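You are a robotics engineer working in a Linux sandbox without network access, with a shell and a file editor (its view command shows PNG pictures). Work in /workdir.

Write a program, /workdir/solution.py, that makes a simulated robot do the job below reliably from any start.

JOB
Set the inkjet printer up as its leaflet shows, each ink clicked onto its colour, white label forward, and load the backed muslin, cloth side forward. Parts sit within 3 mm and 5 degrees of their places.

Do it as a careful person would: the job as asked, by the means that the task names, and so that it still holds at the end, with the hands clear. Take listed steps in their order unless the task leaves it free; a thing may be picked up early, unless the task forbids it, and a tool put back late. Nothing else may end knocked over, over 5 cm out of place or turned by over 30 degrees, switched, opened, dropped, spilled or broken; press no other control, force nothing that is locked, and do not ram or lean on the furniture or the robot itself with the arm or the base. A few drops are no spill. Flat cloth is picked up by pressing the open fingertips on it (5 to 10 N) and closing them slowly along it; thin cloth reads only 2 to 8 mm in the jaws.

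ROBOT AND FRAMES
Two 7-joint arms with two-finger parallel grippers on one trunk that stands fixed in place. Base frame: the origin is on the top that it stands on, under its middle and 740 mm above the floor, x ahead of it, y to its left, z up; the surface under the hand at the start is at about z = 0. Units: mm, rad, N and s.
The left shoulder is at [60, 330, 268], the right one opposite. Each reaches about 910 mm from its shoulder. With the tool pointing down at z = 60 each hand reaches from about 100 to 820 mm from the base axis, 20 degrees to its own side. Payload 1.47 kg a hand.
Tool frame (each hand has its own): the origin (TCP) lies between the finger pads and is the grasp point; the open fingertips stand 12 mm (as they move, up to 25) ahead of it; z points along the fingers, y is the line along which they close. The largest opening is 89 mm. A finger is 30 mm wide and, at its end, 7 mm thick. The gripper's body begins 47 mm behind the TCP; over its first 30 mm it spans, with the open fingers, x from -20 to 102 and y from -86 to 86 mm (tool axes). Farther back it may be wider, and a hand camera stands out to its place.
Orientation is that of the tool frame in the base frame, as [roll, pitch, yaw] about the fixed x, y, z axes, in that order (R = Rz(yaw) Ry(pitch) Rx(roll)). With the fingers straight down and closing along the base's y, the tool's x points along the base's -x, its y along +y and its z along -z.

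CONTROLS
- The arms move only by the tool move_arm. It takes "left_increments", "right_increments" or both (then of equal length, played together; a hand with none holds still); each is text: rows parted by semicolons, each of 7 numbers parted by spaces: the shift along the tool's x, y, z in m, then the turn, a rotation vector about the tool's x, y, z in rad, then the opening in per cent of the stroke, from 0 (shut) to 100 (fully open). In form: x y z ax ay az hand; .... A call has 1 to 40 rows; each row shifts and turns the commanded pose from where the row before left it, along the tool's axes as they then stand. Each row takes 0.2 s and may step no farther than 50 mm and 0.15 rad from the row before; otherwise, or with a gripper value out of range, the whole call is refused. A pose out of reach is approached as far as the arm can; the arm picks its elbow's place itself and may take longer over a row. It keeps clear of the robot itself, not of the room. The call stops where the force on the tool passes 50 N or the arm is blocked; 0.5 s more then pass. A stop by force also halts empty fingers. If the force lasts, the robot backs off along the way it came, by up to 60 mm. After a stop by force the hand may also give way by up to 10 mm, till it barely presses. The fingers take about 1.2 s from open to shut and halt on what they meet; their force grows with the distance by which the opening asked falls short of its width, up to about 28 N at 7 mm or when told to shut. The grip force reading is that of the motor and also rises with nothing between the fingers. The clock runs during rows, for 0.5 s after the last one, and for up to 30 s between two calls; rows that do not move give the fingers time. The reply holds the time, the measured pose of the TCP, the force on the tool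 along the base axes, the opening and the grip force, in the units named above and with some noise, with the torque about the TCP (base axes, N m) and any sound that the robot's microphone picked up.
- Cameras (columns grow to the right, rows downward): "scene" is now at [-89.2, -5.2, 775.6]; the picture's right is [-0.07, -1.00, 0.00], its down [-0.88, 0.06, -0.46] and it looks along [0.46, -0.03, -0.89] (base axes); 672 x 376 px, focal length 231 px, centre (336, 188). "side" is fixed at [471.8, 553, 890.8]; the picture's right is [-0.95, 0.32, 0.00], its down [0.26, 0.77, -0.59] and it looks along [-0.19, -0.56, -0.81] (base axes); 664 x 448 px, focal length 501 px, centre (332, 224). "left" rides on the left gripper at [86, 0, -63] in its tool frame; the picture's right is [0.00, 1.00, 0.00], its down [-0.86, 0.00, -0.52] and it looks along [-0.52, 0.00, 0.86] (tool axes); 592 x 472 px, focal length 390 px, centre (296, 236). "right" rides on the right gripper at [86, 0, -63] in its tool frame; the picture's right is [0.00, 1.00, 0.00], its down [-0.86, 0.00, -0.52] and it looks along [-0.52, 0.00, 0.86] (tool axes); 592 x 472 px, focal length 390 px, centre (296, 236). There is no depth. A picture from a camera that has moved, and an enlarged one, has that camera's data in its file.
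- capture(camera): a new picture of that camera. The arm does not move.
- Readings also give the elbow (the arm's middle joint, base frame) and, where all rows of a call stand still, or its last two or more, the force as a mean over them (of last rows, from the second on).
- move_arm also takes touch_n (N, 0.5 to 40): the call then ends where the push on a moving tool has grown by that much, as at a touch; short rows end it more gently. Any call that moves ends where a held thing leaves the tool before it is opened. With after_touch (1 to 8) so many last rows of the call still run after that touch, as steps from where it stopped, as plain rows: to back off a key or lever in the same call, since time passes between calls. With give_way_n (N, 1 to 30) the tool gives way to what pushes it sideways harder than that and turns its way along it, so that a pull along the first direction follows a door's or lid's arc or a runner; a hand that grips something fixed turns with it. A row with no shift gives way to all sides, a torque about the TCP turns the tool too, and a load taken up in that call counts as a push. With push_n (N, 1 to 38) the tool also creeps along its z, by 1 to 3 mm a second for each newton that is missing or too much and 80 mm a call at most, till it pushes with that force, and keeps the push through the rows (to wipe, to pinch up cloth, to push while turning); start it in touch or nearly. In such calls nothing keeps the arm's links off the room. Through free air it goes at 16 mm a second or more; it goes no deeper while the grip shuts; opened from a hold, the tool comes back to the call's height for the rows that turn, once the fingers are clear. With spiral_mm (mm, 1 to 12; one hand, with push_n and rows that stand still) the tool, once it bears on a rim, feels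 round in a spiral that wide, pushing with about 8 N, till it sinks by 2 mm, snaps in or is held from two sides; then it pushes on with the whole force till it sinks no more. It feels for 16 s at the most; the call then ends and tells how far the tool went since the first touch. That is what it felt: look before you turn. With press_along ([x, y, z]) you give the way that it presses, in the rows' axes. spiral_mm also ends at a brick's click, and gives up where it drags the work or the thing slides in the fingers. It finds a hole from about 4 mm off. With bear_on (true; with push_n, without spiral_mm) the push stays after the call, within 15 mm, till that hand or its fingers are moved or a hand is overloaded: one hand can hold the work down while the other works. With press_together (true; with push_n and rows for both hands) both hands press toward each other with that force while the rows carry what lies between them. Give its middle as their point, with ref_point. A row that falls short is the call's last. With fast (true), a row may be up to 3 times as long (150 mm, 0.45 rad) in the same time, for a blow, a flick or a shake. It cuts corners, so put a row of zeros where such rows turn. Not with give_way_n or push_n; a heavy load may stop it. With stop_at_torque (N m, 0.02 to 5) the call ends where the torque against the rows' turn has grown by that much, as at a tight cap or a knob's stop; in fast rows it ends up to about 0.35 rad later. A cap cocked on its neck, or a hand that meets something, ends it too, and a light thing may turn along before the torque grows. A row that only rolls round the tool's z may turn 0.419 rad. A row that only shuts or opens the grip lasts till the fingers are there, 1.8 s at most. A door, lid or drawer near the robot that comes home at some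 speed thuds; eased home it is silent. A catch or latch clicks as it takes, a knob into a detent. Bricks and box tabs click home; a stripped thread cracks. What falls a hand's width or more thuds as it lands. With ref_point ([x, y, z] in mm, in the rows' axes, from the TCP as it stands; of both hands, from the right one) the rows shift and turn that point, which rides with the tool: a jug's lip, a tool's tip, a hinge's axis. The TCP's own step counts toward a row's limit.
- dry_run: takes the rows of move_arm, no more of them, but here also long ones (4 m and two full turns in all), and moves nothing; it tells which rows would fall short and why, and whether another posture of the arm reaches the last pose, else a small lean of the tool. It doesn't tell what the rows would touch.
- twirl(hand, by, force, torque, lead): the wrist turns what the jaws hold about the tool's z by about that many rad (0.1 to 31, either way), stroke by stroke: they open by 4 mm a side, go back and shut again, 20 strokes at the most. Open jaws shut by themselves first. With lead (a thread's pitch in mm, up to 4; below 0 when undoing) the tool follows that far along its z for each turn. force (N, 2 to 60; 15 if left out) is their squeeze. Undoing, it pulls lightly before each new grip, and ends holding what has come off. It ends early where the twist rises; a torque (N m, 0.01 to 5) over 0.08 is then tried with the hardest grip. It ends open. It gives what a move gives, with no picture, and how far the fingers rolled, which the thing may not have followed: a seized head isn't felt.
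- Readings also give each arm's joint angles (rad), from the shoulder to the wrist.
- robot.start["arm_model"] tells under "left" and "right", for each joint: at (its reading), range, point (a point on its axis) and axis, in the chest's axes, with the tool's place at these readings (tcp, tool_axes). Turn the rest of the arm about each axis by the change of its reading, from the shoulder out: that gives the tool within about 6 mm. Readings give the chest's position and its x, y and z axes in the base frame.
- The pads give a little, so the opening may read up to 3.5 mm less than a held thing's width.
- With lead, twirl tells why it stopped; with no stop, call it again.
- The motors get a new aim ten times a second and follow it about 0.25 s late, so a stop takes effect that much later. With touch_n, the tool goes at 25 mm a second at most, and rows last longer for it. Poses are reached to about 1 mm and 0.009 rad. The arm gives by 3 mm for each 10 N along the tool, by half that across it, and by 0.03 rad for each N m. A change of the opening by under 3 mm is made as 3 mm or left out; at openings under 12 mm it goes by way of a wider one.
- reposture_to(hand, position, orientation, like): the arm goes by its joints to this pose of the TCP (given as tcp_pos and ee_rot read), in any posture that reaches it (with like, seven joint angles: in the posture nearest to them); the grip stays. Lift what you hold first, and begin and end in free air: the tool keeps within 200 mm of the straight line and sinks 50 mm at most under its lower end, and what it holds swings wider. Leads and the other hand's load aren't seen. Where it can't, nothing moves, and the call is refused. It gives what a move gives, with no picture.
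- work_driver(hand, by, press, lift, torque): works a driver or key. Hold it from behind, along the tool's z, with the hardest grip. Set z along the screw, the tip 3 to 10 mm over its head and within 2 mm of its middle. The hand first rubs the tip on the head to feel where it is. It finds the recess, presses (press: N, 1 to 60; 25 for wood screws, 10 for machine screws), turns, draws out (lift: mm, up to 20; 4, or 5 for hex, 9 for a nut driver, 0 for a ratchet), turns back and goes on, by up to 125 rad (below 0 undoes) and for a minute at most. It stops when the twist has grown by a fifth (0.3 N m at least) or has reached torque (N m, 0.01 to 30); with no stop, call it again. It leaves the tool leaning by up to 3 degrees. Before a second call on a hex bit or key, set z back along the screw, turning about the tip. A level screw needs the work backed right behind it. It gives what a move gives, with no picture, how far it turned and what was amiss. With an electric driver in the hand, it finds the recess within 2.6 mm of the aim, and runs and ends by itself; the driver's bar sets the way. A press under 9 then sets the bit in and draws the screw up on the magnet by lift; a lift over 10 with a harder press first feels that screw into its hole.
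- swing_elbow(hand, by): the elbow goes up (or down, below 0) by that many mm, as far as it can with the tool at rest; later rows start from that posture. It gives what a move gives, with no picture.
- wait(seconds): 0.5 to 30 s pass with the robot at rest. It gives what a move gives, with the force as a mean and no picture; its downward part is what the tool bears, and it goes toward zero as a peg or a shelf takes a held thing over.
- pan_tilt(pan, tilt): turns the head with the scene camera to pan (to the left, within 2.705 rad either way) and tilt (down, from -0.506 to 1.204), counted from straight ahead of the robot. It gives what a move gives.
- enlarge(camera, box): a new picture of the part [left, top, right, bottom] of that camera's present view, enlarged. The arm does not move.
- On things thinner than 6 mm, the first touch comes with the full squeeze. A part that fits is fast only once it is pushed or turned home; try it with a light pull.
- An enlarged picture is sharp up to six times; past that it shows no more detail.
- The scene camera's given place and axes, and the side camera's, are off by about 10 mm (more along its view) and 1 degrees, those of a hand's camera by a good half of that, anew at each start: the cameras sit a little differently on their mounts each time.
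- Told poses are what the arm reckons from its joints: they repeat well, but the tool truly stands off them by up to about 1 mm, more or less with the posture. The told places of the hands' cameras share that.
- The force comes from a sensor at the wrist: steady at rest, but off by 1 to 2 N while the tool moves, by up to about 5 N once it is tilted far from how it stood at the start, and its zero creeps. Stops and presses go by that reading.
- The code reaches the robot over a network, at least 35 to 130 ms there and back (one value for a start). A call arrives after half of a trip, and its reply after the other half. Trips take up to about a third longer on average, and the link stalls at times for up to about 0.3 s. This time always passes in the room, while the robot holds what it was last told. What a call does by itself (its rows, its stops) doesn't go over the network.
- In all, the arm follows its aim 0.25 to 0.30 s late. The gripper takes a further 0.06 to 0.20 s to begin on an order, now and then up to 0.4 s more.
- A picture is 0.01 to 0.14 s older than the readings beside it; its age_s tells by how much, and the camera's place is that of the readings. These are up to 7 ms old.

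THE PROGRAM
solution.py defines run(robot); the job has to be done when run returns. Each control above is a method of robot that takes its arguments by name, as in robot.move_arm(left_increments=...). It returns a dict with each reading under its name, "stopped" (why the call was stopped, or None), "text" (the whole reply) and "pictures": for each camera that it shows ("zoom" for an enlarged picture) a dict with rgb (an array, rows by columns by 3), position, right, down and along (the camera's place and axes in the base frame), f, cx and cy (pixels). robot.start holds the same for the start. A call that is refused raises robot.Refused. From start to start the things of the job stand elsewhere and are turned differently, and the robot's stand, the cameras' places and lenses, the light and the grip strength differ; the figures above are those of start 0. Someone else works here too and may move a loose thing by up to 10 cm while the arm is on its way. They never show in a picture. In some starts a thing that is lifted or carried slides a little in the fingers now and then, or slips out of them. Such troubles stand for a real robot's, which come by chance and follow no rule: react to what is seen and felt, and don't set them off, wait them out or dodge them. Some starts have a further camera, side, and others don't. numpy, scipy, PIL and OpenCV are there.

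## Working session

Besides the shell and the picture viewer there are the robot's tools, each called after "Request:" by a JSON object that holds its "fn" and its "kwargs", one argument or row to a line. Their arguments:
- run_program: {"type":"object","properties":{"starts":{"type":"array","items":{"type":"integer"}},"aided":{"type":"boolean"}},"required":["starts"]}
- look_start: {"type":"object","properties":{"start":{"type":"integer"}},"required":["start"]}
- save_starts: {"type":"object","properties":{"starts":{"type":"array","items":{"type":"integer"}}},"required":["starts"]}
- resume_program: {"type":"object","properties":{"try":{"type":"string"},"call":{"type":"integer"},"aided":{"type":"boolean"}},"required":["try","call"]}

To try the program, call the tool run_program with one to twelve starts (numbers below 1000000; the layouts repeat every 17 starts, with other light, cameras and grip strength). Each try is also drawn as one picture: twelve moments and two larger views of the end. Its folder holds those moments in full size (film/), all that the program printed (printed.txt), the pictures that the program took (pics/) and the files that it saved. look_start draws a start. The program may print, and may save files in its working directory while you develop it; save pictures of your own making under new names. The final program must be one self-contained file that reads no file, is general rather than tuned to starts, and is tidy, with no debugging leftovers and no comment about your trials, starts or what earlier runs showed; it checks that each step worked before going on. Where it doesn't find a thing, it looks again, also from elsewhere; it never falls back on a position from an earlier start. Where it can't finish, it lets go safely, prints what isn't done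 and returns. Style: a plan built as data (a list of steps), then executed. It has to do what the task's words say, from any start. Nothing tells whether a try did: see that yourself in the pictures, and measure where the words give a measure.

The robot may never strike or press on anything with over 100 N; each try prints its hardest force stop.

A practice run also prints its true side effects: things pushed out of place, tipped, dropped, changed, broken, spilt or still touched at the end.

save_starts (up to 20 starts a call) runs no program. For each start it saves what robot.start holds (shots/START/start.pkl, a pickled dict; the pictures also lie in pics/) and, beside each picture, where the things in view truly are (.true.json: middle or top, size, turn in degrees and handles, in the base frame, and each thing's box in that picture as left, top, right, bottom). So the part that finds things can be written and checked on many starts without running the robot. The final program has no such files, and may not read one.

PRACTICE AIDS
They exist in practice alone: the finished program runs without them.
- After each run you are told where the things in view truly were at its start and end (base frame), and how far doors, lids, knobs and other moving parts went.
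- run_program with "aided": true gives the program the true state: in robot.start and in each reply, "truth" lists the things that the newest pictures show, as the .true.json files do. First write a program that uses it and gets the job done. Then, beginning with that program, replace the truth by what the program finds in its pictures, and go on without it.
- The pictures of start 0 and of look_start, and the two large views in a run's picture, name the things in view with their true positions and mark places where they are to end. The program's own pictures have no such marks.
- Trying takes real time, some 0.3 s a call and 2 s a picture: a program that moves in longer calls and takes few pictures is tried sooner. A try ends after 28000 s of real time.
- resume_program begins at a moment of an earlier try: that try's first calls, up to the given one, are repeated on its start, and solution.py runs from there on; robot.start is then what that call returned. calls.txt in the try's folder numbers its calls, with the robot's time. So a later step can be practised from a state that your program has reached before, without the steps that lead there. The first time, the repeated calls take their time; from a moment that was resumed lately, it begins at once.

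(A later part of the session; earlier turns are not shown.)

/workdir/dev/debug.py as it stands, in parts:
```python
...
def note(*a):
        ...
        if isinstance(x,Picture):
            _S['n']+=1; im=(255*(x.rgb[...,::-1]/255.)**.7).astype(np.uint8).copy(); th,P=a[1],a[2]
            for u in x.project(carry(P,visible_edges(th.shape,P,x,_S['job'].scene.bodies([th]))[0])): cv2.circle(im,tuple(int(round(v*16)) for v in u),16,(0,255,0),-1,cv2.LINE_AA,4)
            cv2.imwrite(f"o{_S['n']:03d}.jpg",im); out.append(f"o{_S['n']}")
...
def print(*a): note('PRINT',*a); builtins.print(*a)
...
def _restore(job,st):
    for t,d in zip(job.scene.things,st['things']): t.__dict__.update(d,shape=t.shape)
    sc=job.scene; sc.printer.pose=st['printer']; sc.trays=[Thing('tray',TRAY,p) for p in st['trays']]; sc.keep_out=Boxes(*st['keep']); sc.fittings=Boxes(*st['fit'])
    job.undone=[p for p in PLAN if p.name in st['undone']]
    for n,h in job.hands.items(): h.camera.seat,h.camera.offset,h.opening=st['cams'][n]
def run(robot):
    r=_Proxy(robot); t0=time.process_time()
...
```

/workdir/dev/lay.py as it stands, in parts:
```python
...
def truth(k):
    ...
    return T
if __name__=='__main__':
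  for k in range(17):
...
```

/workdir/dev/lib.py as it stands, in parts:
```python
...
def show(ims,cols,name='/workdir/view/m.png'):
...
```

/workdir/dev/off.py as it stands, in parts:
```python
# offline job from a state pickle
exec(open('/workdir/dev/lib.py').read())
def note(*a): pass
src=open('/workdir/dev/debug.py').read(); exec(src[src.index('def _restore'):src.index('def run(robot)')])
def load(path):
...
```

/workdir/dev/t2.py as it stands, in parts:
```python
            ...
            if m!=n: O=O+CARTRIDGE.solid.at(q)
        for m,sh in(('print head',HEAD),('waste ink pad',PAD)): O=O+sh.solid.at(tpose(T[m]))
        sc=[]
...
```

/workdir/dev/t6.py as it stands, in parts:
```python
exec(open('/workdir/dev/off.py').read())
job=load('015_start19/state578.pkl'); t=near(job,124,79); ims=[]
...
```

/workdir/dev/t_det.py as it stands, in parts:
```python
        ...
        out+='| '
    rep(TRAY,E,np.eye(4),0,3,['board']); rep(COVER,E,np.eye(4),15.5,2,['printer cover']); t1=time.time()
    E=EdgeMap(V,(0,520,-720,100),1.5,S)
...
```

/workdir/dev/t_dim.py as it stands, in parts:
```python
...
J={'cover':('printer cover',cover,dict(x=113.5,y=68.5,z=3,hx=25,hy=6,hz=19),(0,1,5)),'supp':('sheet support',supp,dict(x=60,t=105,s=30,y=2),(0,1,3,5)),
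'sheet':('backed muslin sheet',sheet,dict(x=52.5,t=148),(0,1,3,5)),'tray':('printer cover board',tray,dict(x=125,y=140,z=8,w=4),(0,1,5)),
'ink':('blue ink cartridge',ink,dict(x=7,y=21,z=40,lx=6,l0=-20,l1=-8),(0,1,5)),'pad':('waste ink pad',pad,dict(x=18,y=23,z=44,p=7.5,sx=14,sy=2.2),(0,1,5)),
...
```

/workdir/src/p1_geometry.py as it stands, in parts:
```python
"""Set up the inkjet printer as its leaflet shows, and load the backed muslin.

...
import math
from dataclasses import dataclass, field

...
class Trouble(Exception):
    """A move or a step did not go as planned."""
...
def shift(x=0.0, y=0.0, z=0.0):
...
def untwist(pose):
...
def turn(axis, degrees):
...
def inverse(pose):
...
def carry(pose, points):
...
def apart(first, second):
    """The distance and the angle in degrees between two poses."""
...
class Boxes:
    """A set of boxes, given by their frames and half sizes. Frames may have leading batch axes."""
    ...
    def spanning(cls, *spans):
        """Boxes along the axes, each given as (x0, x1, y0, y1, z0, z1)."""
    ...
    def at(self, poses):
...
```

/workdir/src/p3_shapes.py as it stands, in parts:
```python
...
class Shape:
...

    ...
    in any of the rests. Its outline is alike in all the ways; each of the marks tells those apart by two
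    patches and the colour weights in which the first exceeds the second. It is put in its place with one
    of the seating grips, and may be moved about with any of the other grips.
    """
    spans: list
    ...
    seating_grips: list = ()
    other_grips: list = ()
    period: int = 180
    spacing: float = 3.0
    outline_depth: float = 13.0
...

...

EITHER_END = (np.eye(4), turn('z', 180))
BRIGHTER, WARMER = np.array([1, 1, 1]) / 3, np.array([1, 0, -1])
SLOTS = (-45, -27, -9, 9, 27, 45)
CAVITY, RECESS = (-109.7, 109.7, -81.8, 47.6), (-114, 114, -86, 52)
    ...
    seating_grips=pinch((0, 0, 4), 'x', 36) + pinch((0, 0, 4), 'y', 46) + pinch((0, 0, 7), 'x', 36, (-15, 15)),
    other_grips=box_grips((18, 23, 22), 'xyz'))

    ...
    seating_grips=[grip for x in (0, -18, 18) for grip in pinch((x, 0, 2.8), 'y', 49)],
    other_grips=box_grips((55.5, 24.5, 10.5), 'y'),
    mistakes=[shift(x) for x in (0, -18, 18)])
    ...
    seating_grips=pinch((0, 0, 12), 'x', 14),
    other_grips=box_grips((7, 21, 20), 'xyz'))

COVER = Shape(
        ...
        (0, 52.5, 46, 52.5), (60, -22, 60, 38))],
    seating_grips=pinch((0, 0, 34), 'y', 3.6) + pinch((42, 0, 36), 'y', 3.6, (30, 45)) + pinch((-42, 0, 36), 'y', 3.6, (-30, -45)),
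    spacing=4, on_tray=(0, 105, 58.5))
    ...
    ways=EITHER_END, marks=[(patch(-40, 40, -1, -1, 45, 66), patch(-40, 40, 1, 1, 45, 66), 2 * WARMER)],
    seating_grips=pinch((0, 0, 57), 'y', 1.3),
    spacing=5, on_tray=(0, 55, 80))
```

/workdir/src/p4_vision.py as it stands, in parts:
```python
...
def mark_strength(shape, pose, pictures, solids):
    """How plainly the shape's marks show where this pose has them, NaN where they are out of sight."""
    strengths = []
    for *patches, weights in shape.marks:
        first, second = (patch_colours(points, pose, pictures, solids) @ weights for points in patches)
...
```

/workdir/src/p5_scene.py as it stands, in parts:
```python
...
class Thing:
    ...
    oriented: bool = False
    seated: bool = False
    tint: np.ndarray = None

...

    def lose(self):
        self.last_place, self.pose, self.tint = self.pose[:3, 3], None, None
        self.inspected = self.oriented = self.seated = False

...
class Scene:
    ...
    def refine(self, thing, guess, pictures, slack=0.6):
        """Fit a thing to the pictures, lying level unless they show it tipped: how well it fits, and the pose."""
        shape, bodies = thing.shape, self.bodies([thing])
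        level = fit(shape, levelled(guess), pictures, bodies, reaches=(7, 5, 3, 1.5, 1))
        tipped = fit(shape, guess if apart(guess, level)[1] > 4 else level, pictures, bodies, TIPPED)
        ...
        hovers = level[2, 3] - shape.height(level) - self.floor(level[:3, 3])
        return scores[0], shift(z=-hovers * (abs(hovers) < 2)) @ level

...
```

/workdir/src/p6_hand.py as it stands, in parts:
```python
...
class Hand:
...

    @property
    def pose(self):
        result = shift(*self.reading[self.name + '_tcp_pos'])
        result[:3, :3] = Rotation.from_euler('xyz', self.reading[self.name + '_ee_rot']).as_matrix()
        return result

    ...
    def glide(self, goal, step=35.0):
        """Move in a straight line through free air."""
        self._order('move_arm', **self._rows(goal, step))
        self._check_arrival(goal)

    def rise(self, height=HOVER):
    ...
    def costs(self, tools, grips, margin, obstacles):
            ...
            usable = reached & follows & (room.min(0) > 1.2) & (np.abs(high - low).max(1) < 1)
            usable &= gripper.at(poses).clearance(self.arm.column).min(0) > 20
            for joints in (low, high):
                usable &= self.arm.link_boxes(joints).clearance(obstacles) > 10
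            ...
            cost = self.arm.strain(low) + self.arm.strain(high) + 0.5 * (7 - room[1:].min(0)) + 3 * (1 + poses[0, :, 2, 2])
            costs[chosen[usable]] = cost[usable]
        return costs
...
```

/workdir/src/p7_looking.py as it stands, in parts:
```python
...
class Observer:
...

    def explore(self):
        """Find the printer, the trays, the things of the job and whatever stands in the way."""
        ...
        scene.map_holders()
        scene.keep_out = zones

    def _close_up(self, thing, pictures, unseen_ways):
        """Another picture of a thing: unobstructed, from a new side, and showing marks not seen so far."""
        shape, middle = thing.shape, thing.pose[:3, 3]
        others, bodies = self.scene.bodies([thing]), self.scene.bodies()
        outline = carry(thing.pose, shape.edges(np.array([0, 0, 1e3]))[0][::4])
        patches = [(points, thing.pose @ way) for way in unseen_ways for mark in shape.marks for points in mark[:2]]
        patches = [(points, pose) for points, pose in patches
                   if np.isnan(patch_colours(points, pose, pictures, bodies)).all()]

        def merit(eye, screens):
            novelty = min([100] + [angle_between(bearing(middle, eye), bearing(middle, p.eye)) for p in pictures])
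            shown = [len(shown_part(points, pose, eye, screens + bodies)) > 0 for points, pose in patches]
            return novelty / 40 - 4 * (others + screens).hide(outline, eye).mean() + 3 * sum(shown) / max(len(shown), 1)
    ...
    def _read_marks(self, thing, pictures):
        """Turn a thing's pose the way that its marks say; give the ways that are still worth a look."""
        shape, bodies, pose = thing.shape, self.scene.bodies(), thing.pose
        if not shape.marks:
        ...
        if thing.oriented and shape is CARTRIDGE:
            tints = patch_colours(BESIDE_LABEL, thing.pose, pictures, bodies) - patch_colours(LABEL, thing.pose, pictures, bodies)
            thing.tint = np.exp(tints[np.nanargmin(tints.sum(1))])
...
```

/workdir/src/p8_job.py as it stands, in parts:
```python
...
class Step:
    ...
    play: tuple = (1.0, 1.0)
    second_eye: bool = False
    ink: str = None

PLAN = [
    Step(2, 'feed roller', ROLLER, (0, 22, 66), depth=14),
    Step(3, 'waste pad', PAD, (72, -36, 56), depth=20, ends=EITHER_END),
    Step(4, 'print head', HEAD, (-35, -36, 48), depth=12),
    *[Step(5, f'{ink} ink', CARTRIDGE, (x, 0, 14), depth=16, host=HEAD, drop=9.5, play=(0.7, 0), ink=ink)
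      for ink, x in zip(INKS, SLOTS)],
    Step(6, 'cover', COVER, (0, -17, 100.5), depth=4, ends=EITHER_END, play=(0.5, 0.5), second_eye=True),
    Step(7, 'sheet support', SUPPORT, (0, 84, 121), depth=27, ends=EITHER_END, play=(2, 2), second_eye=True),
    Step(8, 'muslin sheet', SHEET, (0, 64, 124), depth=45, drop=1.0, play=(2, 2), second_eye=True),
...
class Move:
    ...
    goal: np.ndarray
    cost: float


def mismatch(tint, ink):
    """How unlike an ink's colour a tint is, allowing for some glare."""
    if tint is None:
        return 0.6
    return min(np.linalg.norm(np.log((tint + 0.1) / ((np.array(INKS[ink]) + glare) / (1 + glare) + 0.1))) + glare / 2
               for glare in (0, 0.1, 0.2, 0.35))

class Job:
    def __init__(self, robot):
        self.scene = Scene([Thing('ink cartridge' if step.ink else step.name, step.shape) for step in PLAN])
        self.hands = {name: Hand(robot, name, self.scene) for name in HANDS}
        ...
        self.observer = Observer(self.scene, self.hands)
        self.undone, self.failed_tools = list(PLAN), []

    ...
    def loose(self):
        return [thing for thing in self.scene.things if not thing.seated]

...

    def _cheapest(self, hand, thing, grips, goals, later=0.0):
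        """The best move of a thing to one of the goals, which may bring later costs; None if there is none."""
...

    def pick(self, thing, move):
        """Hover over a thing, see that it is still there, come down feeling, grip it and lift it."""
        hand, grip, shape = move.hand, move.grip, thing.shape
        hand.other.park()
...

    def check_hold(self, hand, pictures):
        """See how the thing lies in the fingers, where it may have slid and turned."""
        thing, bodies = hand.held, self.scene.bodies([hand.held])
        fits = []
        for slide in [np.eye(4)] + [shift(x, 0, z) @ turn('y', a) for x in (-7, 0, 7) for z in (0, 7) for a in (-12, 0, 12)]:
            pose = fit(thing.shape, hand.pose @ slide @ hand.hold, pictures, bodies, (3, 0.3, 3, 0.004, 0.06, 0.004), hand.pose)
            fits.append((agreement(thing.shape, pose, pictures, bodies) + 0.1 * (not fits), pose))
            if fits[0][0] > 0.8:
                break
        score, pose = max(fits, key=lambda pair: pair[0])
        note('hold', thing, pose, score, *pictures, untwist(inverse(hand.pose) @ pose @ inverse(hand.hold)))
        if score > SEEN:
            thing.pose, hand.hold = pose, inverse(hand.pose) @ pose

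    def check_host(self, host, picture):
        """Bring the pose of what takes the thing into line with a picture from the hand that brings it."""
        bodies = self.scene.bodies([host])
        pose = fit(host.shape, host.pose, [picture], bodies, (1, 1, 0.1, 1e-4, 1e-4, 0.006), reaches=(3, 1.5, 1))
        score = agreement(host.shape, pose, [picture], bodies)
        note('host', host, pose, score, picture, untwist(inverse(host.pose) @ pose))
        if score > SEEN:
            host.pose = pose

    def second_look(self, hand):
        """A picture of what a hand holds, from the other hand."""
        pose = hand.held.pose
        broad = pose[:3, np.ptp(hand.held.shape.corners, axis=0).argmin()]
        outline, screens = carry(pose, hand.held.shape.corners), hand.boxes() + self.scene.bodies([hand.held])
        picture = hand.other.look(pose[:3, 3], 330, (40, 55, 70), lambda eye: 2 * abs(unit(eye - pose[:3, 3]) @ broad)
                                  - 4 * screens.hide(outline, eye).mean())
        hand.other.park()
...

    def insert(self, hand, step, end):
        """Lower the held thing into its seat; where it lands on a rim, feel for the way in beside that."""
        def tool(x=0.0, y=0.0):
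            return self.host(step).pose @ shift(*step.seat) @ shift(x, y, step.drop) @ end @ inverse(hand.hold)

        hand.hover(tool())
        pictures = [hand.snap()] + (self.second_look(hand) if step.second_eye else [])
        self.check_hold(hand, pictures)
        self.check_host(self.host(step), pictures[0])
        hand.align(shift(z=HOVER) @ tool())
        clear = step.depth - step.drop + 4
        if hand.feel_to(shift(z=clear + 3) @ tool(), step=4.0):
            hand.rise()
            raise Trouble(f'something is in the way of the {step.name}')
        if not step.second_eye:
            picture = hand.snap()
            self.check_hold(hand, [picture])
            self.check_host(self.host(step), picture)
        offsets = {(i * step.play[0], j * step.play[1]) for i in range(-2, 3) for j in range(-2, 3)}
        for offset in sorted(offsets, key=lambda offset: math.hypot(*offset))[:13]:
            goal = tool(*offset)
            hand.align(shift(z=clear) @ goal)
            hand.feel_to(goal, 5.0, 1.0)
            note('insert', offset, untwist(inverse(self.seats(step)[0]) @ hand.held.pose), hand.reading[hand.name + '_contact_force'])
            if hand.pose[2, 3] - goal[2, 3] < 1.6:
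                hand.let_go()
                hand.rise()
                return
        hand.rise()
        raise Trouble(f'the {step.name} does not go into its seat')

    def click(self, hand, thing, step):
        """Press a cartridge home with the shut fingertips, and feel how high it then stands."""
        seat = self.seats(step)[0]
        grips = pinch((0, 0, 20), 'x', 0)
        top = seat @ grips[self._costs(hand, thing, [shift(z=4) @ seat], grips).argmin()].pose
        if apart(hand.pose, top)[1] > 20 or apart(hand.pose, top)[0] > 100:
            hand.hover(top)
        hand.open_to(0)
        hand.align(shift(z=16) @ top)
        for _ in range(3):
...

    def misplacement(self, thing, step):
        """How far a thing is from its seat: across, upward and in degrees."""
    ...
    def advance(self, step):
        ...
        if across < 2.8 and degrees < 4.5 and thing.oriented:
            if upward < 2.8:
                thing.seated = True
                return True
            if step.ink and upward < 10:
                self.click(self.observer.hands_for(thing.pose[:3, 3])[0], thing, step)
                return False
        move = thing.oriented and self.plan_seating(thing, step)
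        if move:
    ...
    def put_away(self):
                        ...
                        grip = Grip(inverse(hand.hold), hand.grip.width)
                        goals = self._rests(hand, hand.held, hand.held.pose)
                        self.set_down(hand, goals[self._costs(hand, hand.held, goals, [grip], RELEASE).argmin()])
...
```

```bash
cd /workdir; python3 - <<'E'
import re
def sub(f,a,b,n=1):
    s=open(f).read(); assert s.count(a)>=1,(f,a); open(f,'w').write(s.replace(a,b) if n==0 else s.replace(a,b,n))
f='src/p1_geometry.py'
sub(f,"from dataclasses import dataclass, field","from dataclasses import dataclass, field, replace")
f='src/p3_shapes.py'
sub(f,"""    patches and the colour weights in which the first exceeds the second. It is put in its place with one
    of the seating grips, and may be moved about with any of the other grips.
""","""    patches and the colour weights in which the first exceeds the second. It is put in its place with one
    of the seating grips, and may be stood on any of its sides with those or the other grips.
""")
sub(f,"    other_grips: list = ()\n","    other_grips: list = ()\n    sides: list = (np.eye(4),)\n")
sub(f,"EITHER_END = (np.eye(4), turn('z', 180))\n","""EITHER_END = (np.eye(4), turn('z', 180))
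ALL_SIDES = [turn('y', angle) for angle in (0, 90, -90, 180)] + [turn('x', 90), turn('x', -90)]
""")
sub(f,"    other_grips=box_grips((18, 23, 22), 'xyz'))","    other_grips=box_grips((18, 23, 22), 'xyz'), sides=ALL_SIDES)")
sub(f,"    other_grips=box_grips((55.5, 24.5, 10.5), 'y'),","    other_grips=box_grips((55.5, 24.5, 10.5), 'yz'), sides=ALL_SIDES,")
sub(f,"    other_grips=box_grips((7, 21, 20), 'xyz'))\n","""    other_grips=box_grips((7, 21, 20), 'xyz'), sides=ALL_SIDES)
LABELLED_CARTRIDGE = replace(CARTRIDGE, lines=[line for line in CARTRIDGE.lines if line != ((-7, -21, 20), (7, -21, 20))]
                             + frame_lines(-5.5, 5.5, -19, -5.9, 20.3))
""")
sub(f,"    seating_grips=pinch((0, 0, 34), 'y', 3.6)","    sides=(), seating_grips=pinch((0, 0, 34), 'y', 3.6)")
sub(f,"    seating_grips=pinch((0, 0, 57), 'y', 1.3),","    sides=(), seating_grips=pinch((0, 0, 57), 'y', 1.3),")
f='src/p4_vision.py'
sub(f,'''    strengths = []
    for *patches''','''    strengths, solids = [], solids + shape.solid.at(pose)
    for *patches''')
f='src/p5_scene.py'
sub(f,"    seated: bool = False\n","    clicked: bool = False\n    seated: bool = False\n")
sub(f,"""    def lose(self):""","""    @property
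    def outline(self):
        return LABELLED_CARTRIDGE if self.shape is CARTRIDGE and self.oriented else self.shape

    def lose(self):""")
sub(f,"self.inspected = self.oriented = self.seated = False","self.inspected = self.oriented = self.clicked = self.seated = False")
sub(f,"shape, bodies = thing.shape, self.bodies([thing])\n        level","shape, bodies = thing.outline, self.bodies([thing])\n        level")
sub(f,"(abs(hovers) < 2)","(abs(hovers) < 2.8)")
f='src/p6_hand.py'
sub(f,"""        self._order('move_arm', **self._rows(goal, step))
        self._check_arrival(goal)
""","""        stopped = self._order('move_arm', **self._rows(goal, step))['stopped']
        if not stopped and apart(self.pose, goal)[0] > 4:
            self._order('move_arm', **self._rows(goal, step))
        self._check_arrival(goal)
""")
sub(f,"""            usable &= gripper.at(poses).clearance(self.arm.column).min(0) > 20
""","""            squeeze = np.maximum(0, 22 - gripper.at(poses).clearance(self.arm.column).min(0))
            usable &= squeeze < 14
""")
sub(f,"""            costs[chosen[usable]] = cost[usable]""","""            costs[chosen[usable]] = (cost + 0.4 * squeeze)[usable]""")
f='src/p7_looking.py'
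sub(f,"""        scene.keep_out = zones
""","""        scene.keep_out = zones
        for hand in self.hands.values():
            self.calibrate_close_by(hand, pictures)
""")
sub(f,'''    def explore(self):''','''    def calibrate_close_by(self, hand, pictures):
        """Sharpen a camera's calibration with pictures from low over the printer, turning only the wrist."""
        printer, own = self.scene.printer, [picture for picture in pictures if picture.camera is hand.camera]
        joints = hand.arm.solve((shift(*carry(printer.pose, (0, -17, 160))) @ DOWN)[None])[0]
        hand.other.park()
        for joints[0, 6] in (-2.35, -0.8, 0.8, 2.35):
            with contextlib.suppress(Trouble):
                hand.travel(hand.arm.tool_poses(joints)[0], joints[0])
                own.append(hand.snap())
        note('camera', hand.name, untwist(hand.camera.offset))
        printer.pose = upright(fit(PRINTER, printer.pose, own, self.scene.bodies([printer]), (3, 3, 1e-3, 1e-4, 1e-4, 0.02),
                                   reaches=(3, 2, 1.5, 1), camera=hand.camera), 0)
        note('camera', printer, printer.pose, untwist(hand.camera.offset), *own[-4:])

    def explore(self):''')
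sub(f,"""        others, bodies = self.scene.bodies([thing]), self.scene.bodies()
""","""        others = self.scene.bodies([thing])
""")
sub(f,"""        patches = [(points, thing.pose @ way) for way in unseen_ways for mark in shape.marks for points in mark[:2]]
        patches = [(points, pose) for points, pose in patches
                   if np.isnan(patch_colours(points, pose, pictures, bodies)).all()]
""","""        patches = [(points, thing.pose @ way, others + shape.solid.at(thing.pose @ way))
                   for way in unseen_ways for mark in shape.marks for points in mark[:2]]
        patches = [(points, pose, bodies) for points, pose, bodies in patches
                   if np.isnan(patch_colours(points, pose, pictures, bodies)).all()]
""")
sub(f,"> 0 for points, pose in patches]","> 0 for points, pose, bodies in patches]")
sub(f,"shape, bodies, pose = thing.shape, self.scene.bodies(), thing.pose","shape, bodies, pose = thing.shape, self.scene.bodies([thing]), thing.pose")
sub(f,"""            tints = patch""","""            bodies += thing.solid
            tints = patch""")

f='src/p8_job.py'
s=open(f).read()
a=s.index("    def _cheapest"); b=s.index("    def pick(")
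s=s[:a]+'''    def _rests(self, hand, thing, sides):
        """The poses in which a thing may be stood on free spots, with each of the sides up."""
        return [shift(*place) @ shift(z=thing.shape.height(side)) @ turn('z', yaw) @ side
                for place in self.scene.free_places(thing, hand.arm.foot) for side in sides for yaw in range(0, 360, 30)]

    def plan_seating(self, thing, step):
        """The best move of a thing straight into its seat; None if there is none."""
        goals, grips, moves = [shift(z=step.drop) @ seat for seat in self.seats(step)], thing.shape.seating_grips, []
        for hand in self.hands.values():
            costs = self._costs(hand, thing, [thing.pose], grips) + self._costs(hand, thing, goals, grips, RELEASE)
            moves += Move.cheapest(hand, grips, goals, costs)
        return min(moves, key=lambda move: move.cost, default=None)

    def plan_regrasp(self, thing):
        """The first of the cheapest chain of moves between free spots that leaves a thing ready to be seated."""
        shape = thing.shape
        grips = [*shape.seating_grips, *shape.other_grips]
        for hand in self.observer.hands_for(thing.pose[:3, 3]):
            picks = self._costs(hand, thing, [thing.pose], grips)
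            for sides in (shape.sides[:1], shape.sides) if np.isfinite(picks).any() else ():
                rests = [rest for rest in self._rests(hand, thing, sides) if max(apart(rest, thing.pose)) > 20]
                if not rests:
                    break
                costs = self._costs(hand, thing, rests, grips) + 1
                ahead = costs[:, :len(shape.seating_grips)].min(1, keepdims=True)
                for _ in range(2):
                    ahead = np.minimum(ahead, (costs + (costs + ahead).min(0)).min(1, keepdims=True))
                for move in Move.cheapest(hand, grips, rests, picks + costs + ahead):
                    return move
        return None

'''+s[b:]
s=s.replace('''    cost: float

''','''    cost: float

    @classmethod
    def cheapest(cls, hand, grips, goals, costs):
        """A list of the best move in a table of costs by goal and grip; empty if none can be made."""
        goal, grip = np.unravel_index(costs.argmin(), costs.shape)
        return [cls(hand, grips[grip], goals[goal], costs.min())] if np.isfinite(costs.min()) else []

''',1)
s=s.replace("hand, grip, shape = move.hand, move.grip, thing.shape","hand, grip, shape = move.hand, move.grip, thing.outline")
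a=s.index("    def check_hold"); b=s.index("    def second_look")
s=s[:a]+'''    def check_hold(self, hand, pictures):
        """See how the thing lies in the fingers, where it may have slid and turned."""
        thing, bodies, fits = hand.held, self.scene.bodies([hand.held]), []
        slides = [shift(x, 0, z) @ turn('y', angle) for x in (0, -7, 7) for z in (0, 7) for angle in (0, -12, 12)]
        for slide in slides:
            pose = fit(thing.outline, hand.pose @ slide @ hand.hold, pictures, bodies, (3, 0.3, 3, 0.004, 0.06, 0.004), hand.pose)
            fits.append((agreement(thing.outline, pose, pictures, bodies) + 0.15 * (not fits), pose))
            if fits[0][0] > 0.85:
                break
        score, pose = max(fits, key=lambda pair: pair[0])
        note('hold', thing, pose, score, len(fits), *pictures, untwist(inverse(hand.pose) @ pose @ inverse(hand.hold)))
        if score > SEEN:
            thing.pose, hand.hold = pose, inverse(hand.pose) @ pose

    def check_seats(self, picture):
        """Bring the poses of the printer and of what sits in it into line with the camera that guides a part in."""
        printer = self.scene.printer
        for thing, spread in [(printer, 1.5)] + [(thing, 0.3) for thing in self.scene.things if thing.seat is not None]:
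            if thing is not printer:
                thing.pose = printer.pose @ thing.seat
            if thing.shape in (PRINTER, HEAD):
                bodies = self.scene.bodies([thing])
                pose = fit(thing.shape, thing.pose, [picture], bodies, (spread, spread, 1e-3, 1e-5, 1e-5, spread / 200),
                           reaches=(2 * spread + 0.5, 1.5, 1))
                score = agreement(thing.shape, pose, [picture], bodies)
                note('host', thing, pose, score, picture, untwist(inverse(thing.pose) @ pose))
                if score > SEEN:
                    thing.pose = pose

'''+s[b:]
a=s.index("    def insert"); b=s.index("    def misplacement")
s=s[:a]+'''    def insert(self, hand, step, end):
        """Lower the held thing into its seat; where it lands on a rim, feel for the way in beside that."""
        def tool(offset=(0, 0)):
            return self.host(step).pose @ shift(*step.seat) @ shift(*np.multiply(offset, step.play), step.drop) @ end @ inverse(hand.hold)

        def probe(offset):
            goal = tool(offset)
            hand.align(shift(z=clear) @ goal)
            hand.feel_to(goal, 5.0, 1.0)
            note('insert', offset, hand.pose[2, 3] - goal[2, 3], untwist(inverse(self.seats(step)[0]) @ hand.held.pose), hand.reading[hand.name + '_contact_force'])
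            return hand.pose[2, 3] - goal[2, 3]

        hand.hover(tool())
        pictures = [hand.snap()] + (self.second_look(hand) if step.second_eye else [])
        self.check_hold(hand, pictures)
        self.check_seats(pictures[0])
        hand.align(shift(z=HOVER) @ tool())
        clear = step.depth - step.drop + 4
        if hand.feel_to(shift(z=clear + 3) @ tool(), step=4.0):
            hand.rise()
            raise Trouble(f'something is in the way of the {step.name}')
        if not step.second_eye:
            picture = hand.snap()
            self.check_hold(hand, [picture])
            self.check_seats(picture)
        untried, heights, centre = list(itertools.product(range(-3, 4), repeat=2)), {}, (0, 0)
        while len(heights) < 13 and min(heights.values(), default=math.inf) > step.slack:
            offset = min(untried, key=lambda offset: math.dist(offset, centre))
            untried.remove(offset)
            heights[offset] = probe(offset)
            centre = offset if heights[offset] < heights[centre] - 2 else centre
        best = min(heights, key=heights.get)
        if heights[best] > 2 * step.slack or (best != offset and probe(best) > 2 * step.slack):
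            hand.rise()
            raise Trouble(f'the {step.name} does not go into its seat')
        hand.let_go()
        hand.rise()

    def click(self, hand, thing, step):
        """Press a cartridge home with the shut fingertips, and feel how high it then stands."""
        seat = self.seats(step)[0]
        grips = pinch((0, 0, 20), 'x', 0)
        top = seat @ grips[self._costs(hand, thing, [shift(z=4) @ seat], grips).argmin()].pose
        if apart(hand.pose, top)[1] > 20 or apart(hand.pose, top)[0] > 100:
            hand.other.park()
            hand.hover(top)
        hand.open_to(0)
        hand.align(shift(z=22) @ top)
        for presses in range(3):
            hand.feel_to(shift(z=-4) @ top, 4.0, 1.0)
            height = hand.pose[2, 3] - top[2, 3]
            note('top', height, hand.reading[hand.name + '_contact_force'])
            if presses == 2 or not 2.2 < height < 14.5:
                break
            hand.stay(6, push_n=38, give_way_n=1)
            note('push', hand.pose[2, 3] - top[2, 3], hand.reading[hand.name + '_contact_force'])
            hand.glide(shift(z=14) @ top)
        hand.rise()
        thing.pose, thing.inspected, thing.clicked = shift(z=max(height, 0)) @ seat, False, abs(height) < 2.2

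'''+s[b:]
s=s.replace('''            if upward < 2.8:
                thing.seated = True
                return True
            if step.ink and upward < 10:
                self.click(self.observer.hands_for(thing.pose[:3, 3])[0], thing, step)
                return False
''','''            if thing.clicked or (upward < 2.8 and not step.ink):
                seat = min(self.seats(step), key=lambda seat: apart(seat, thing.pose)[1])
                thing.seat = inverse(self.scene.printer.pose) @ seat
                return True
            if step.ink and upward < 15 and step not in self.pressed:
                self.pressed.add(step)
                self.click(self.observer.hands_for(thing.pose[:3, 3])[0], thing, step)
                return False
        self.pressed.discard(step)
''')
s=s.replace("self.undone, self.failed_tools = list(PLAN), []","self.undone, self.failed_tools, self.pressed = list(PLAN), [], set()")
s=s.replace("if not thing.seated]","if thing.seat is None]")
s=s.replace("goals = self._rests(hand, hand.held, hand.held.pose)","goals = self._rests(hand, hand.held, [levelled(hand.held.pose) * [1, 1, 1, 0] + np.diag([0, 0, 0, 1])])")
s=s.replace("    second_eye: bool = False\n","    slack: float = 4.0\n    second_eye: bool = False\n")
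s=s.replace("depth=16, host=HEAD, drop=9.5, play=(0.7, 0), ink=ink)","depth=17, host=HEAD, drop=11, play=(1, 1.5), slack=1.5, ink=ink)")
s=s.replace("play=(0.5, 0.5), second_eye","play=(0.5, 0.5), slack=1.2, second_eye")
open(f,'w').write(s)
f='src/p5_scene.py'
sub(f,"    seated: bool = False\n","    seat: np.ndarray = None\n")
sub(f,"self.clicked = self.seated = False","self.clicked = False")
f='dev/debug.py'
sub(f,"th,P=a[1],a[2]","th,P=a[1],a[2]")
sub(f,"visible_edges(th.shape,","visible_edges(th.outline,")
sub(f,"t.__dict__.update(d,shape=t.shape)","""
        t.__dict__.update(d,shape=t.shape)
        if d.get('seated') and t.seat is None:
            p=min((p for p in PLAN if p.shape is t.shape),key=lambda p:apart(st['printer']@shift(*(p.seat if not p.ink else np.add(p.seat,(-35,-36,48)))),t.pose)[0])
            t.seat=min((shift(*(p.seat if not p.ink else np.add(p.seat,(-35,-36,48))))@e for e in p.ends),key=lambda s:apart(st['printer']@s,t.pose)[1])""")
E
cat > dev/t_plan.py <<'E'
exec(open('/workdir/dev/off.py').read())
sys.path.insert(0,'/workdir/dev'); from lay import truth
def build(k,var=0):
    start=pickle.load(open(f'/workdir/shots/{k}/start.pkl','rb')); job=Job(type('R',(),dict(start=start,Refused=Exception))()); T=truth(k); sc=job.scene
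    P=lambda n:shift(*T[n]['centre'])@turn('z',T[n].get('yaw',0))
    sc.printer.pose=upright(P('inkjet printer'),0)
    names=['feed roller','waste ink pad','print head']+[i+' ink cartridge' for i in INKS]+['printer cover','sheet support','backed muslin sheet']
    for t,n in zip(sc.things,names):
        t.true=n
        if n not in T: continue
        t.pose=P(n); t.oriented=t.inspected=True
        if T[n].get('tilt',0)>45: t.pose=t.pose@turn('z',90*(var%4))@turn('y',90)
    def tray(n,sh):
        c=[upright(P(n),0)@e@shift(0,-sh.on_tray[1],0) for e in EITHER_END]; return Thing('tray',TRAY,min(c,key=lambda p:p[0,3]))
    sc.trays=[tray('feed roller',ROLLER),tray('sheet support' if 'sheet support' in T else 'backed muslin sheet',SUPPORT if 'sheet support' in T else SHEET)]
    x,y=sc.trays[0].pose[:2,3]
    sc.keep_out=Boxes.spanning((150, 900, -1300, y - 430, 0, 900), (-500, 900, -1300, y - 390, 0, 250),(-500, 900, -1300, y - 520, 0, 900))+Boxes.spanning((0, 200, -280, 280, 0, 320)).at(shift(x + 135, y) @ turn('y', 30))
    sc.map_holders()
    if 'green t-shirt' in T: s=T['green t-shirt']; sc.fittings+=Boxes.spanning((-s['size'][0]/2,s['size'][0]/2,-s['size'][1]/2,s['size'][1]/2,-s['centre'][2],s['centre'][2])).at(P('green t-shirt'))
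    return job
if __name__=='__main__':
  for k in map(int,sys.argv[1:]):
    job=build(k,k); out=f'{k}: '; t0=time.time(); todo=[(t,s) for t,s in zip(job.scene.things,PLAN) if t.pose is not None]; fails=0
    while todo and fails<8:
        t,s=todo.pop(0); o=''
        for n in range(5):
            m=job.plan_seating(t,s)
            if m: o+=f'{m.hand.name[0].upper()}{m.cost:.0f}'; break
            m=job.plan_regrasp(t)
            if not m: o+='X'; break
            o+=f'{m.hand.name[0]}{m.cost:.0f}>'; t.pose=m.goal
        out+=f'{s.name[:4]}:{o} '
        if o.endswith('X') and s.ink and fails<7: fails+=1; todo.insert(sum(bool(q[1].ink) for q in todo),(t,s)); fails+=2*(not todo[0][1].ink or todo[0][0] is t)
        else: t.pose=job.seats(s)[0]; t.seat=np.eye(4)
    print(out,f'{time.time()-t0:.0f}s',flush=True)
E
export OMP_NUM_THREADS=1 OPENBLAS_NUM_THREADS=1; (python3 dev/t_plan.py 0 1 2 3 4 5 6 7 8 > /tmp/a.txt 2>&1 &  python3 dev/t_plan.py 9 10 11 12 13 14 15 16 > /tmp/b.txt 2>&1; wait); cat /tmp/a.txt /tmp/b.txt
```

```text
Traceback (most recent call last):
  File "/workdir/dev/t_plan.py", line 23, in <module>
    job=build(k,k); out=f'{k}: '; t0=time.time(); todo=[(t,s) for t,s in zip(job.scene.things,PLAN) if t.pose is not None]; fails=0
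  File "/workdir/dev/t_plan.py", line 19, in build
    if 'green t-shirt' in T: s=T['green t-shirt']; sc.fittings+=Boxes.spanning((-s['size'][0]/2,s['size'][0]/2,-s['size'][1]/2,s['size'][1]/2,-s['centre'][2],s['centre'][2])).at(P('green t-shirt'))
                                                                                 ~^^^^^^^^
KeyError: 'size'
9: feed:R3 wast:L0 prin:L1 blac:L0 grey:r5>L0 blue:r6>L0 pink:r12>r5>R0 yell:r6>L0 red :r5>L0 cove:L2 shee:L1 musl:L0  6s
10: feed:L3 wast:R1 prin:L1 blac:L0 grey:X blue:L0 pink:r9>r5>R1 yell:r9>r5>R1 red :r17>r6>R0 grey:X grey:X grey:X cove:R0 shee:L1 musl:L0  13s
11: feed:L3 wast:R2 prin:L1 blac:r11>r5>R0 grey:r12>r5>R0 blue:r6>R0 yell:r6>R0 red :r10>r5>R0 cove:R0 shee:L1 musl:L0  12s
Traceback (most recent call last):
  File "/workdir/dev/t_plan.py", line 23, in <module>
    job=build(k,k); out=f'{k}: '; t0=time.time(); todo=[(t,s) for t,s in zip(job.scene.things,PLAN) if t.pose is not None]; fails=0
  File "/workdir/dev/t_plan.py", line 19, in build
    if 'green t-shirt' in T: s=T['green t-shirt']; sc.fittings+=Boxes.spanning((-s['size'][0]/2,s['size'][0]/2,-s['size'][1]/2,s['size'][1]/2,-s['centre'][2],s['centre'][2])).at(P('green t-shirt'))
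                                                                                 ~^^^^^^^^
KeyError: 'size'
```

```bash
cd /workdir; python3 - <<'E'
import sys; sys.path.insert(0,'dev')
from lay import truth
for k in (0,3,12): print(truth(k).get('green t-shirt'))
E
sed -i "s/s=T\['green t-shirt'\]; sc.fittings/s=dict(dict(size=(150,150,0)),**T['green t-shirt']); sc.fittings/" dev/t_plan.py
cat > dev/plan.sh <<'E'
export OMP_NUM_THREADS=1 OPENBLAS_NUM_THREADS=1; cd /workdir; (python3 dev/t_plan.py 0 1 2 3 4 5 6 7 8 > /tmp/a.txt 2>&1 &  python3 dev/t_plan.py 9 10 11 12 13 14 15 16 > /tmp/b.txt 2>&1; wait); cat /tmp/a.txt /tmp/b.txt
E
sh dev/plan.sh
```

```text
{'name': 'green t-shirt', 'centre': [326.0, -612.0, 32.0], 'corners': [[227.0, -683.0, 4.0], [275.0, -713.0, 4.0], [444.0, -564.0, 8.0], [370.0, -513.0, 2.0]], 'top_z': 111.0, 'own_corners': [[331.0, -691.0, 1.0], [322.0, -619.0, 1.0], [424.0, -562.0, 1.0], [249.0, -667.0, 1.0]], 'lies_open': 0.2, 'neck': [348.0, -528.0, 5.0]}
None
{'name': 'green t-shirt', 'centre': [326.0, -612.0, 32.0], 'corners': [[227.0, -683.0, 4.0], [275.0, -713.0, 4.0], [444.0, -564.0, 8.0], [370.0, -513.0, 2.0]], 'top_z': 111.0, 'own_corners': [[331.0, -691.0, 1.0], [322.0, -619.0, 1.0], [424.0, -562.0, 1.0], [249.0, -667.0, 1.0]], 'lies_open': 0.2, 'neck': [348.0, -528.0, 5.0]}
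0: feed:R3 wast:r9>R0 prin:L1 blac:L0 grey:L0 blue:r7>R1 pink:r10>r6>L0 yell:R1 red :r10>r7>R1 cove:R0 shee:L1 musl:R0  9s
1: feed:R3 wast:L0 prin:R1 blac:R0 grey:r13>r7>R0 blue:R0 pink:r9>r5>R0 yell:r5>R0 red :r9>r5>R0 cove:L2 shee:L1 musl:L0  11s
2: feed:R3 wast:R0 prin:L1 blac:L0 grey:r15>r24>l27>r24>l27> blue:L0 pink:R1 yell:r10>r6>R0 red :r10>r7>R1 cove:R0 shee:L1 musl:L0  19s
3: feed:L3 wast:L0 prin:R1 blac:R0 grey:r5>R0 blue:r7>R0 pink:r7>R0 yell:X red :r5>R0 yell:X yell:X yell:X cove:L1 shee:L1 musl:L0  2s
4: feed:R3 wast:R0 prin:L1 blac:r8>r5>R0 grey:r7>R0 blue:L0 pink:r6>R0 yell:r9>r5>R0 red :r6>R0 cove:R0 shee:L1 musl:L0  9s
5: feed:L3 wast:L0 prin:L1 blac:r8>r5>L0 grey:L0 blue:r9>r5>L0 pink:r5>L0 yell:r9>r5>L0 red :r10>r5>L0 cove:X shee:L1 musl:L0  15s
6: feed:R3 wast:R2 prin:R2 blac:r3>L0 grey:r4>L0 blue:r8>r5>R1 pink:r7>R1 yell:r6>R1 red :r8>r5>R1 cove:R1 shee:R1 musl:R0  9s
7: feed:R3 wast:L2 prin:R3 blac:r7>R0 grey:r10>r5>R0 blue:L0 pink:r5>L0 yell:r5>L0 red :r10>r5>R0 cove:L1 shee:L1 musl:L0  9s
8: feed:L3 wast:L0 prin:R1 blac:R0 grey:r10>r6>R1 blue:L1 pink:r11>r6>R0 yell:r11>r7>R1 red :r11>r6>L0 cove:r4>R2 shee:L1 musl:L0  16s
9: feed:R3 wast:L0 prin:L1 blac:L0 grey:r5>L0 blue:r6>L0 pink:r12>r5>R0 yell:r6>L0 red :r5>L0 cove:L2 shee:L1 musl:L0  7s
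10: feed:L3 wast:R1 prin:L1 blac:L0 grey:X blue:L0 pink:r9>r5>R1 yell:r9>r5>R1 red :r17>r6>R0 grey:X grey:X grey:X cove:R0 shee:L1 musl:L0  13s
11: feed:L3 wast:R2 prin:L1 blac:r11>r5>R0 grey:r12>r5>R0 blue:r6>R0 yell:r6>R0 red :r10>r5>R0 cove:R0 shee:L1 musl:L0  12s
12: feed:R3 wast:L0 prin:L1 blac:L0 grey:r16>r6>R0 blue:L0 pink:r12>r6>R1 yell:r6>R0 red :r11>r7>L0 cove:R0 shee:L1 musl:R0  11s
13: feed:R3 wast:R1 prin:R1 blac:r9>r5>L0 grey:r9>r5>R0 blue:r9>r6>R1 pink:r6>R0 yell:r10>r6>R0 red :r8>r5>R0 cove:R0 shee:L1 musl:R0  17s
14: feed:R3 wast:R0 prin:L1 blac:L0 grey:r11>R1 blue:r6>L0 pink:r9>r5>L0 yell:r7>L0 red :r13>r7>R1 cove:R0 shee:L1 musl:L0  8s
15: feed:R3 wast:R1 prin:L1 blac:L0 grey:L0 blue:r11>r7>R1 pink:r23>r10>r7>R1 yell:r11>r7>R0 red :r11>r7>R0 cove:R0 shee:L1 musl:L0  15s
16: feed:R3 wast:R0 prin:L1 blac:r10>l23>r8>R0 grey:r18>r6>R0 blue:L0 pink:r4>L0 yell:r9>r6>R0 red :r7>L0 cove:R0 shee:L1 musl:L0  13s
```

```bash
cd /workdir; cat > dev/t8.py <<'E'
__name__='x'; exec(open('/workdir/dev/t_plan.py').read())
def plot(job,name):
    im=np.full((760,1450,3),255,np.uint8); sc=job.scene
    def draw(B,col):
        for F,H in zip(B.frames,B.halves):
            c=carry(F,np.array(list(itertools.product(*[(-h,h) for h in H])))); u=np.c_[700-c[:,1],650-c[:,0]].astype(np.int32); cv2.polylines(im,[cv2.convexHull(u)],True,col,1)
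    draw(sc.bodies(),(0,0,0)); draw(sc.fittings,(0,160,0)); draw(sc.keep_out,(0,0,255))
    for t in sc.trays: draw(t.solid,(160,100,0))
    for h in job.hands.values(): draw(h.arm.column,(160,0,160))
    return im[100:720,250:1350]
ims=[]
for k in (2,3,10,5):
    job=build(k,k); ims.append(cv2.resize(plot(job,k),None,fx=.55,fy=.55,interpolation=cv2.INTER_AREA))
show(ims,2)
job=build(2,2); t=job.scene.things[4]
for i in range(4):
    t0=job.scene.things[i]; t0.pose=job.seats(PLAN[i])[0]
for n in range(3):
    m=job.plan_regrasp(t); print(job.scene.free_places(t,m.hand.arm.foot),m.cost,m.goal[:3,3],m.goal[2,:3],(t.pose@m.grip.pose)[:3,2],(m.goal@m.grip.pose)[:3,2]); t.pose=m.goal
E
python3 dev/t8.py
```

```text
[array([ 155., -565.,    0.]), array([  95., -580.,    0.]), array([ 155., -625.,    0.]), array([ 140., -100.,    0.])] 15.096253976265688 [ 140. -100.    7.] [-1.  0.  0.] [-0.03  0.5  -0.87] [ 0.5   0.   -0.87]
[array([ 140., -100.,    0.]), array([140., -40.,   0.]), array([125.,  20.,   0.]), array([125.,  80.,   0.])] 24.184176756931972 [125.  80.   7.] [-1.  0.  0.] [-0.26  0.   -0.97] [ 0.26 -0.   -0.97]
[array([ 140., -100.,    0.]), array([125.,  80.,   0.]), array([140., -40.,   0.]), array([125.,  20.,   0.])] 27.048100696981912 [140. -40.   7.] [-1.  0.  0.] [-0.26 -0.   -0.97] [ 0.26  0.   -0.97]
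```

View /workdir/view/m.png

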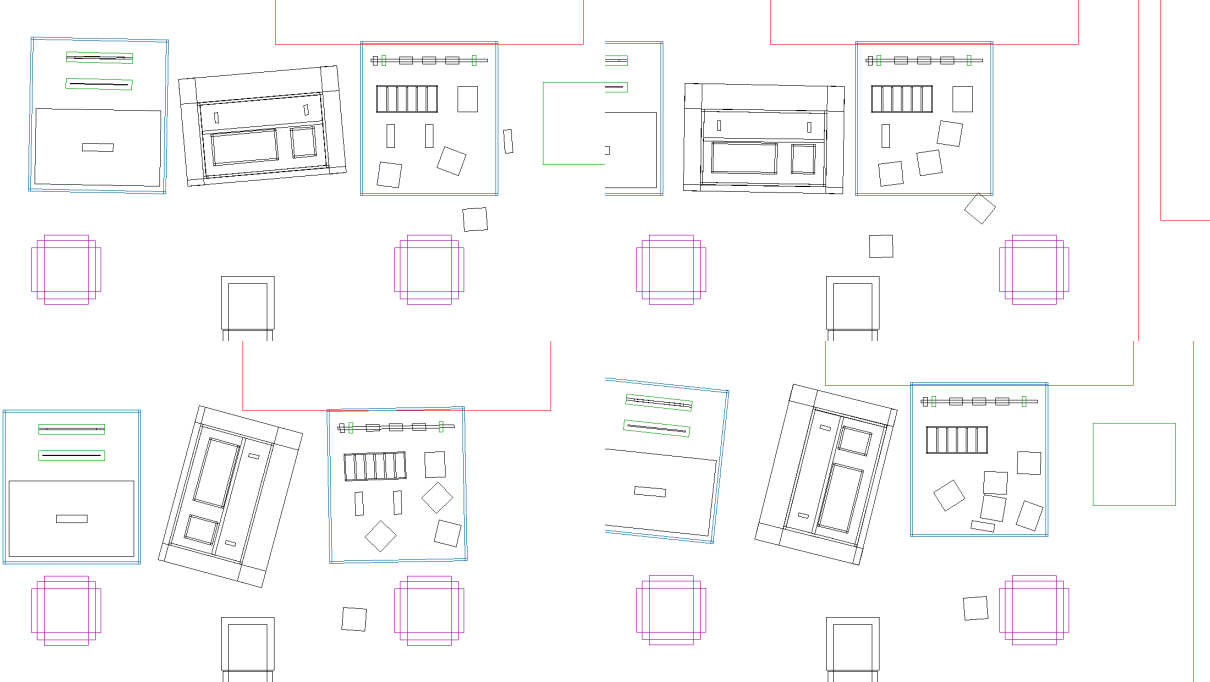

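```bash
cd /workdir; cat > dev/t8.py <<'E'
__name__='x'; exec(open('/workdir/dev/t_plan.py').read())
def why(job,t,h,grips,pose=None):
    tools=(t.pose if pose is None else pose)@np.array([g.pose for g in grips]); ob=job.scene.solids([t])+h.other.arm.column
    for g,T in zip(grips,tools):
        if T[2,2]>-.4: continue
        G=finger_boxes(g.opening(8))+finger_boxes(g.width)+palm_boxes(g.opening(8)); c=G.at(T).clearance(ob,7)
        if c<1.2: continue
        lo,ok=h.arm.solve(T[None]); hi,ok2=h.arm.follow((shift(z=70)@T)[None],lo)
        print(h.name[0],T[:3,2].round(1),T[:3,0].round(1),f'c{c:.0f}',ok[0],ok2[0],lo[0].round(1),'col%.0f'%G.at(T).clearance(h.arm.column),'lk%.0f %.0f'%(h.arm.link_boxes(lo).clearance(ob)[0],h.arm.link_boxes(lo,2).clearance(h.arm.column)[0]))
job=build(10,10); t=job.scene.things[4]
why(job,t,job.hands['left'],t.shape.other_grips)
job=build(5,5); t=job.scene.things[9]; print(t.pose[:3,3])
for h in job.hands.values(): why(job,t,h,t.shape.seating_grips+t.shape.other_grips)
E
python3 dev/t8.py
```

```text
l [ 0.7 -0.  -0.7] [ 0.7 -0.   0.7] c3 True True [ 1.9  0.7 -0.   1.8 -0.9  1.1  2.4] col40 lk-75 40
l [ 0.9 -0.  -0.5] [ 0.5 -0.   0.9] c2 True True [ 2.   0.8 -0.   1.7 -1.   1.4  2.5] col40 lk-111 40
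l [-0.  0. -1.] [0.1 1.  0. ] c2 False False [1.6 0.5 0.  2.  0.  0.6 3.1] col40 lk21 40
l [-0.  -0.3 -1. ] [ 0.1  1.  -0.3] c2 False False [1.6 0.4 0.  2.3 0.  0.2 3.1] col40 lk35 40
l [-0.  -0.5 -0.9] [-0.  -0.9  0.5] c3 True True [ 1.5  0.4  0.1  2.5  0.  -0.3 -0.1] col40 lk-1 40
l [-0.  -0.7 -0.7] [-0.  -0.7  0.7] c3 True True [ 1.6  0.5 -0.   2.6 -0.  -0.8  0. ] col40 lk-33 40
[276. 368.  16.]
r [-0. -0. -1.] [ 0.1  1.  -0. ] c6 False False [ 1.3  1.3 -0.   0.5  0.   1.3 -0.2] col40 lk40 40
r [-0. -0. -1.] [-0.1 -1.   0. ] c6 False False [ 1.3  1.3 -0.   0.5  0.   1.3  2.9] col40 lk40 40
r [-0.  -0.3 -0.9] [ 0.1  0.9 -0.3] c6 False False [ 1.3  1.5 -0.   0.2 -0.   1.8 -0.2] col40 lk40 40
r [-0.  -0.3 -0.9] [-0.1 -0.9  0.3] c6 False False [ 1.3  1.5 -0.   0.2 -0.   1.8  3. ] col40 lk40 40
r [ 0.   0.3 -0.9] [0.1 0.9 0.3] c6 True True [ 1.3  0.9  0.   1.4  0.1  0.5 -0.3] col40 lk40 40
r [ 0.   0.3 -0.9] [-0.1 -0.9 -0.3] c6 True True [1.3 0.9 0.  1.4 0.1 0.5 2.8] col40 lk40 40
l [-0. -0. -1.] [ 0.1  1.  -0. ] c6 False True [-0.2 -0.5  0.   3.1 -0.   0.5  1.3] col40 lk40 25
l [-0. -0. -1.] [-0.1 -1.   0. ] c6 False True [-0.2 -0.5 -0.   3.1 -0.   0.5 -1.9] col40 lk40 24
l [-0.  -0.3 -0.9] [ 0.1  0.9 -0.3] c6 True True [-0.4 -0.3 -0.   3.   0.5  0.7  0.6] col40 lk40 40
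l [-0.  -0.3 -0.9] [-0.1 -0.9  0.3] c6 True True [-0.4 -0.3 -0.   3.   0.5  0.7 -2.5] col40 lk40 40
l [ 0.   0.3 -0.9] [0.1 0.9 0.3] c6 True True [ 0.1 -0.4  0.   3.1 -0.7  0.6  2.1] col40 lk40 17
l [ 0.   0.3 -0.9] [-0.1 -0.9 -0.3] c6 True True [ 0.  -0.5  0.   3.1 -0.7  0.6 -1. ] col40 lk40 17
```

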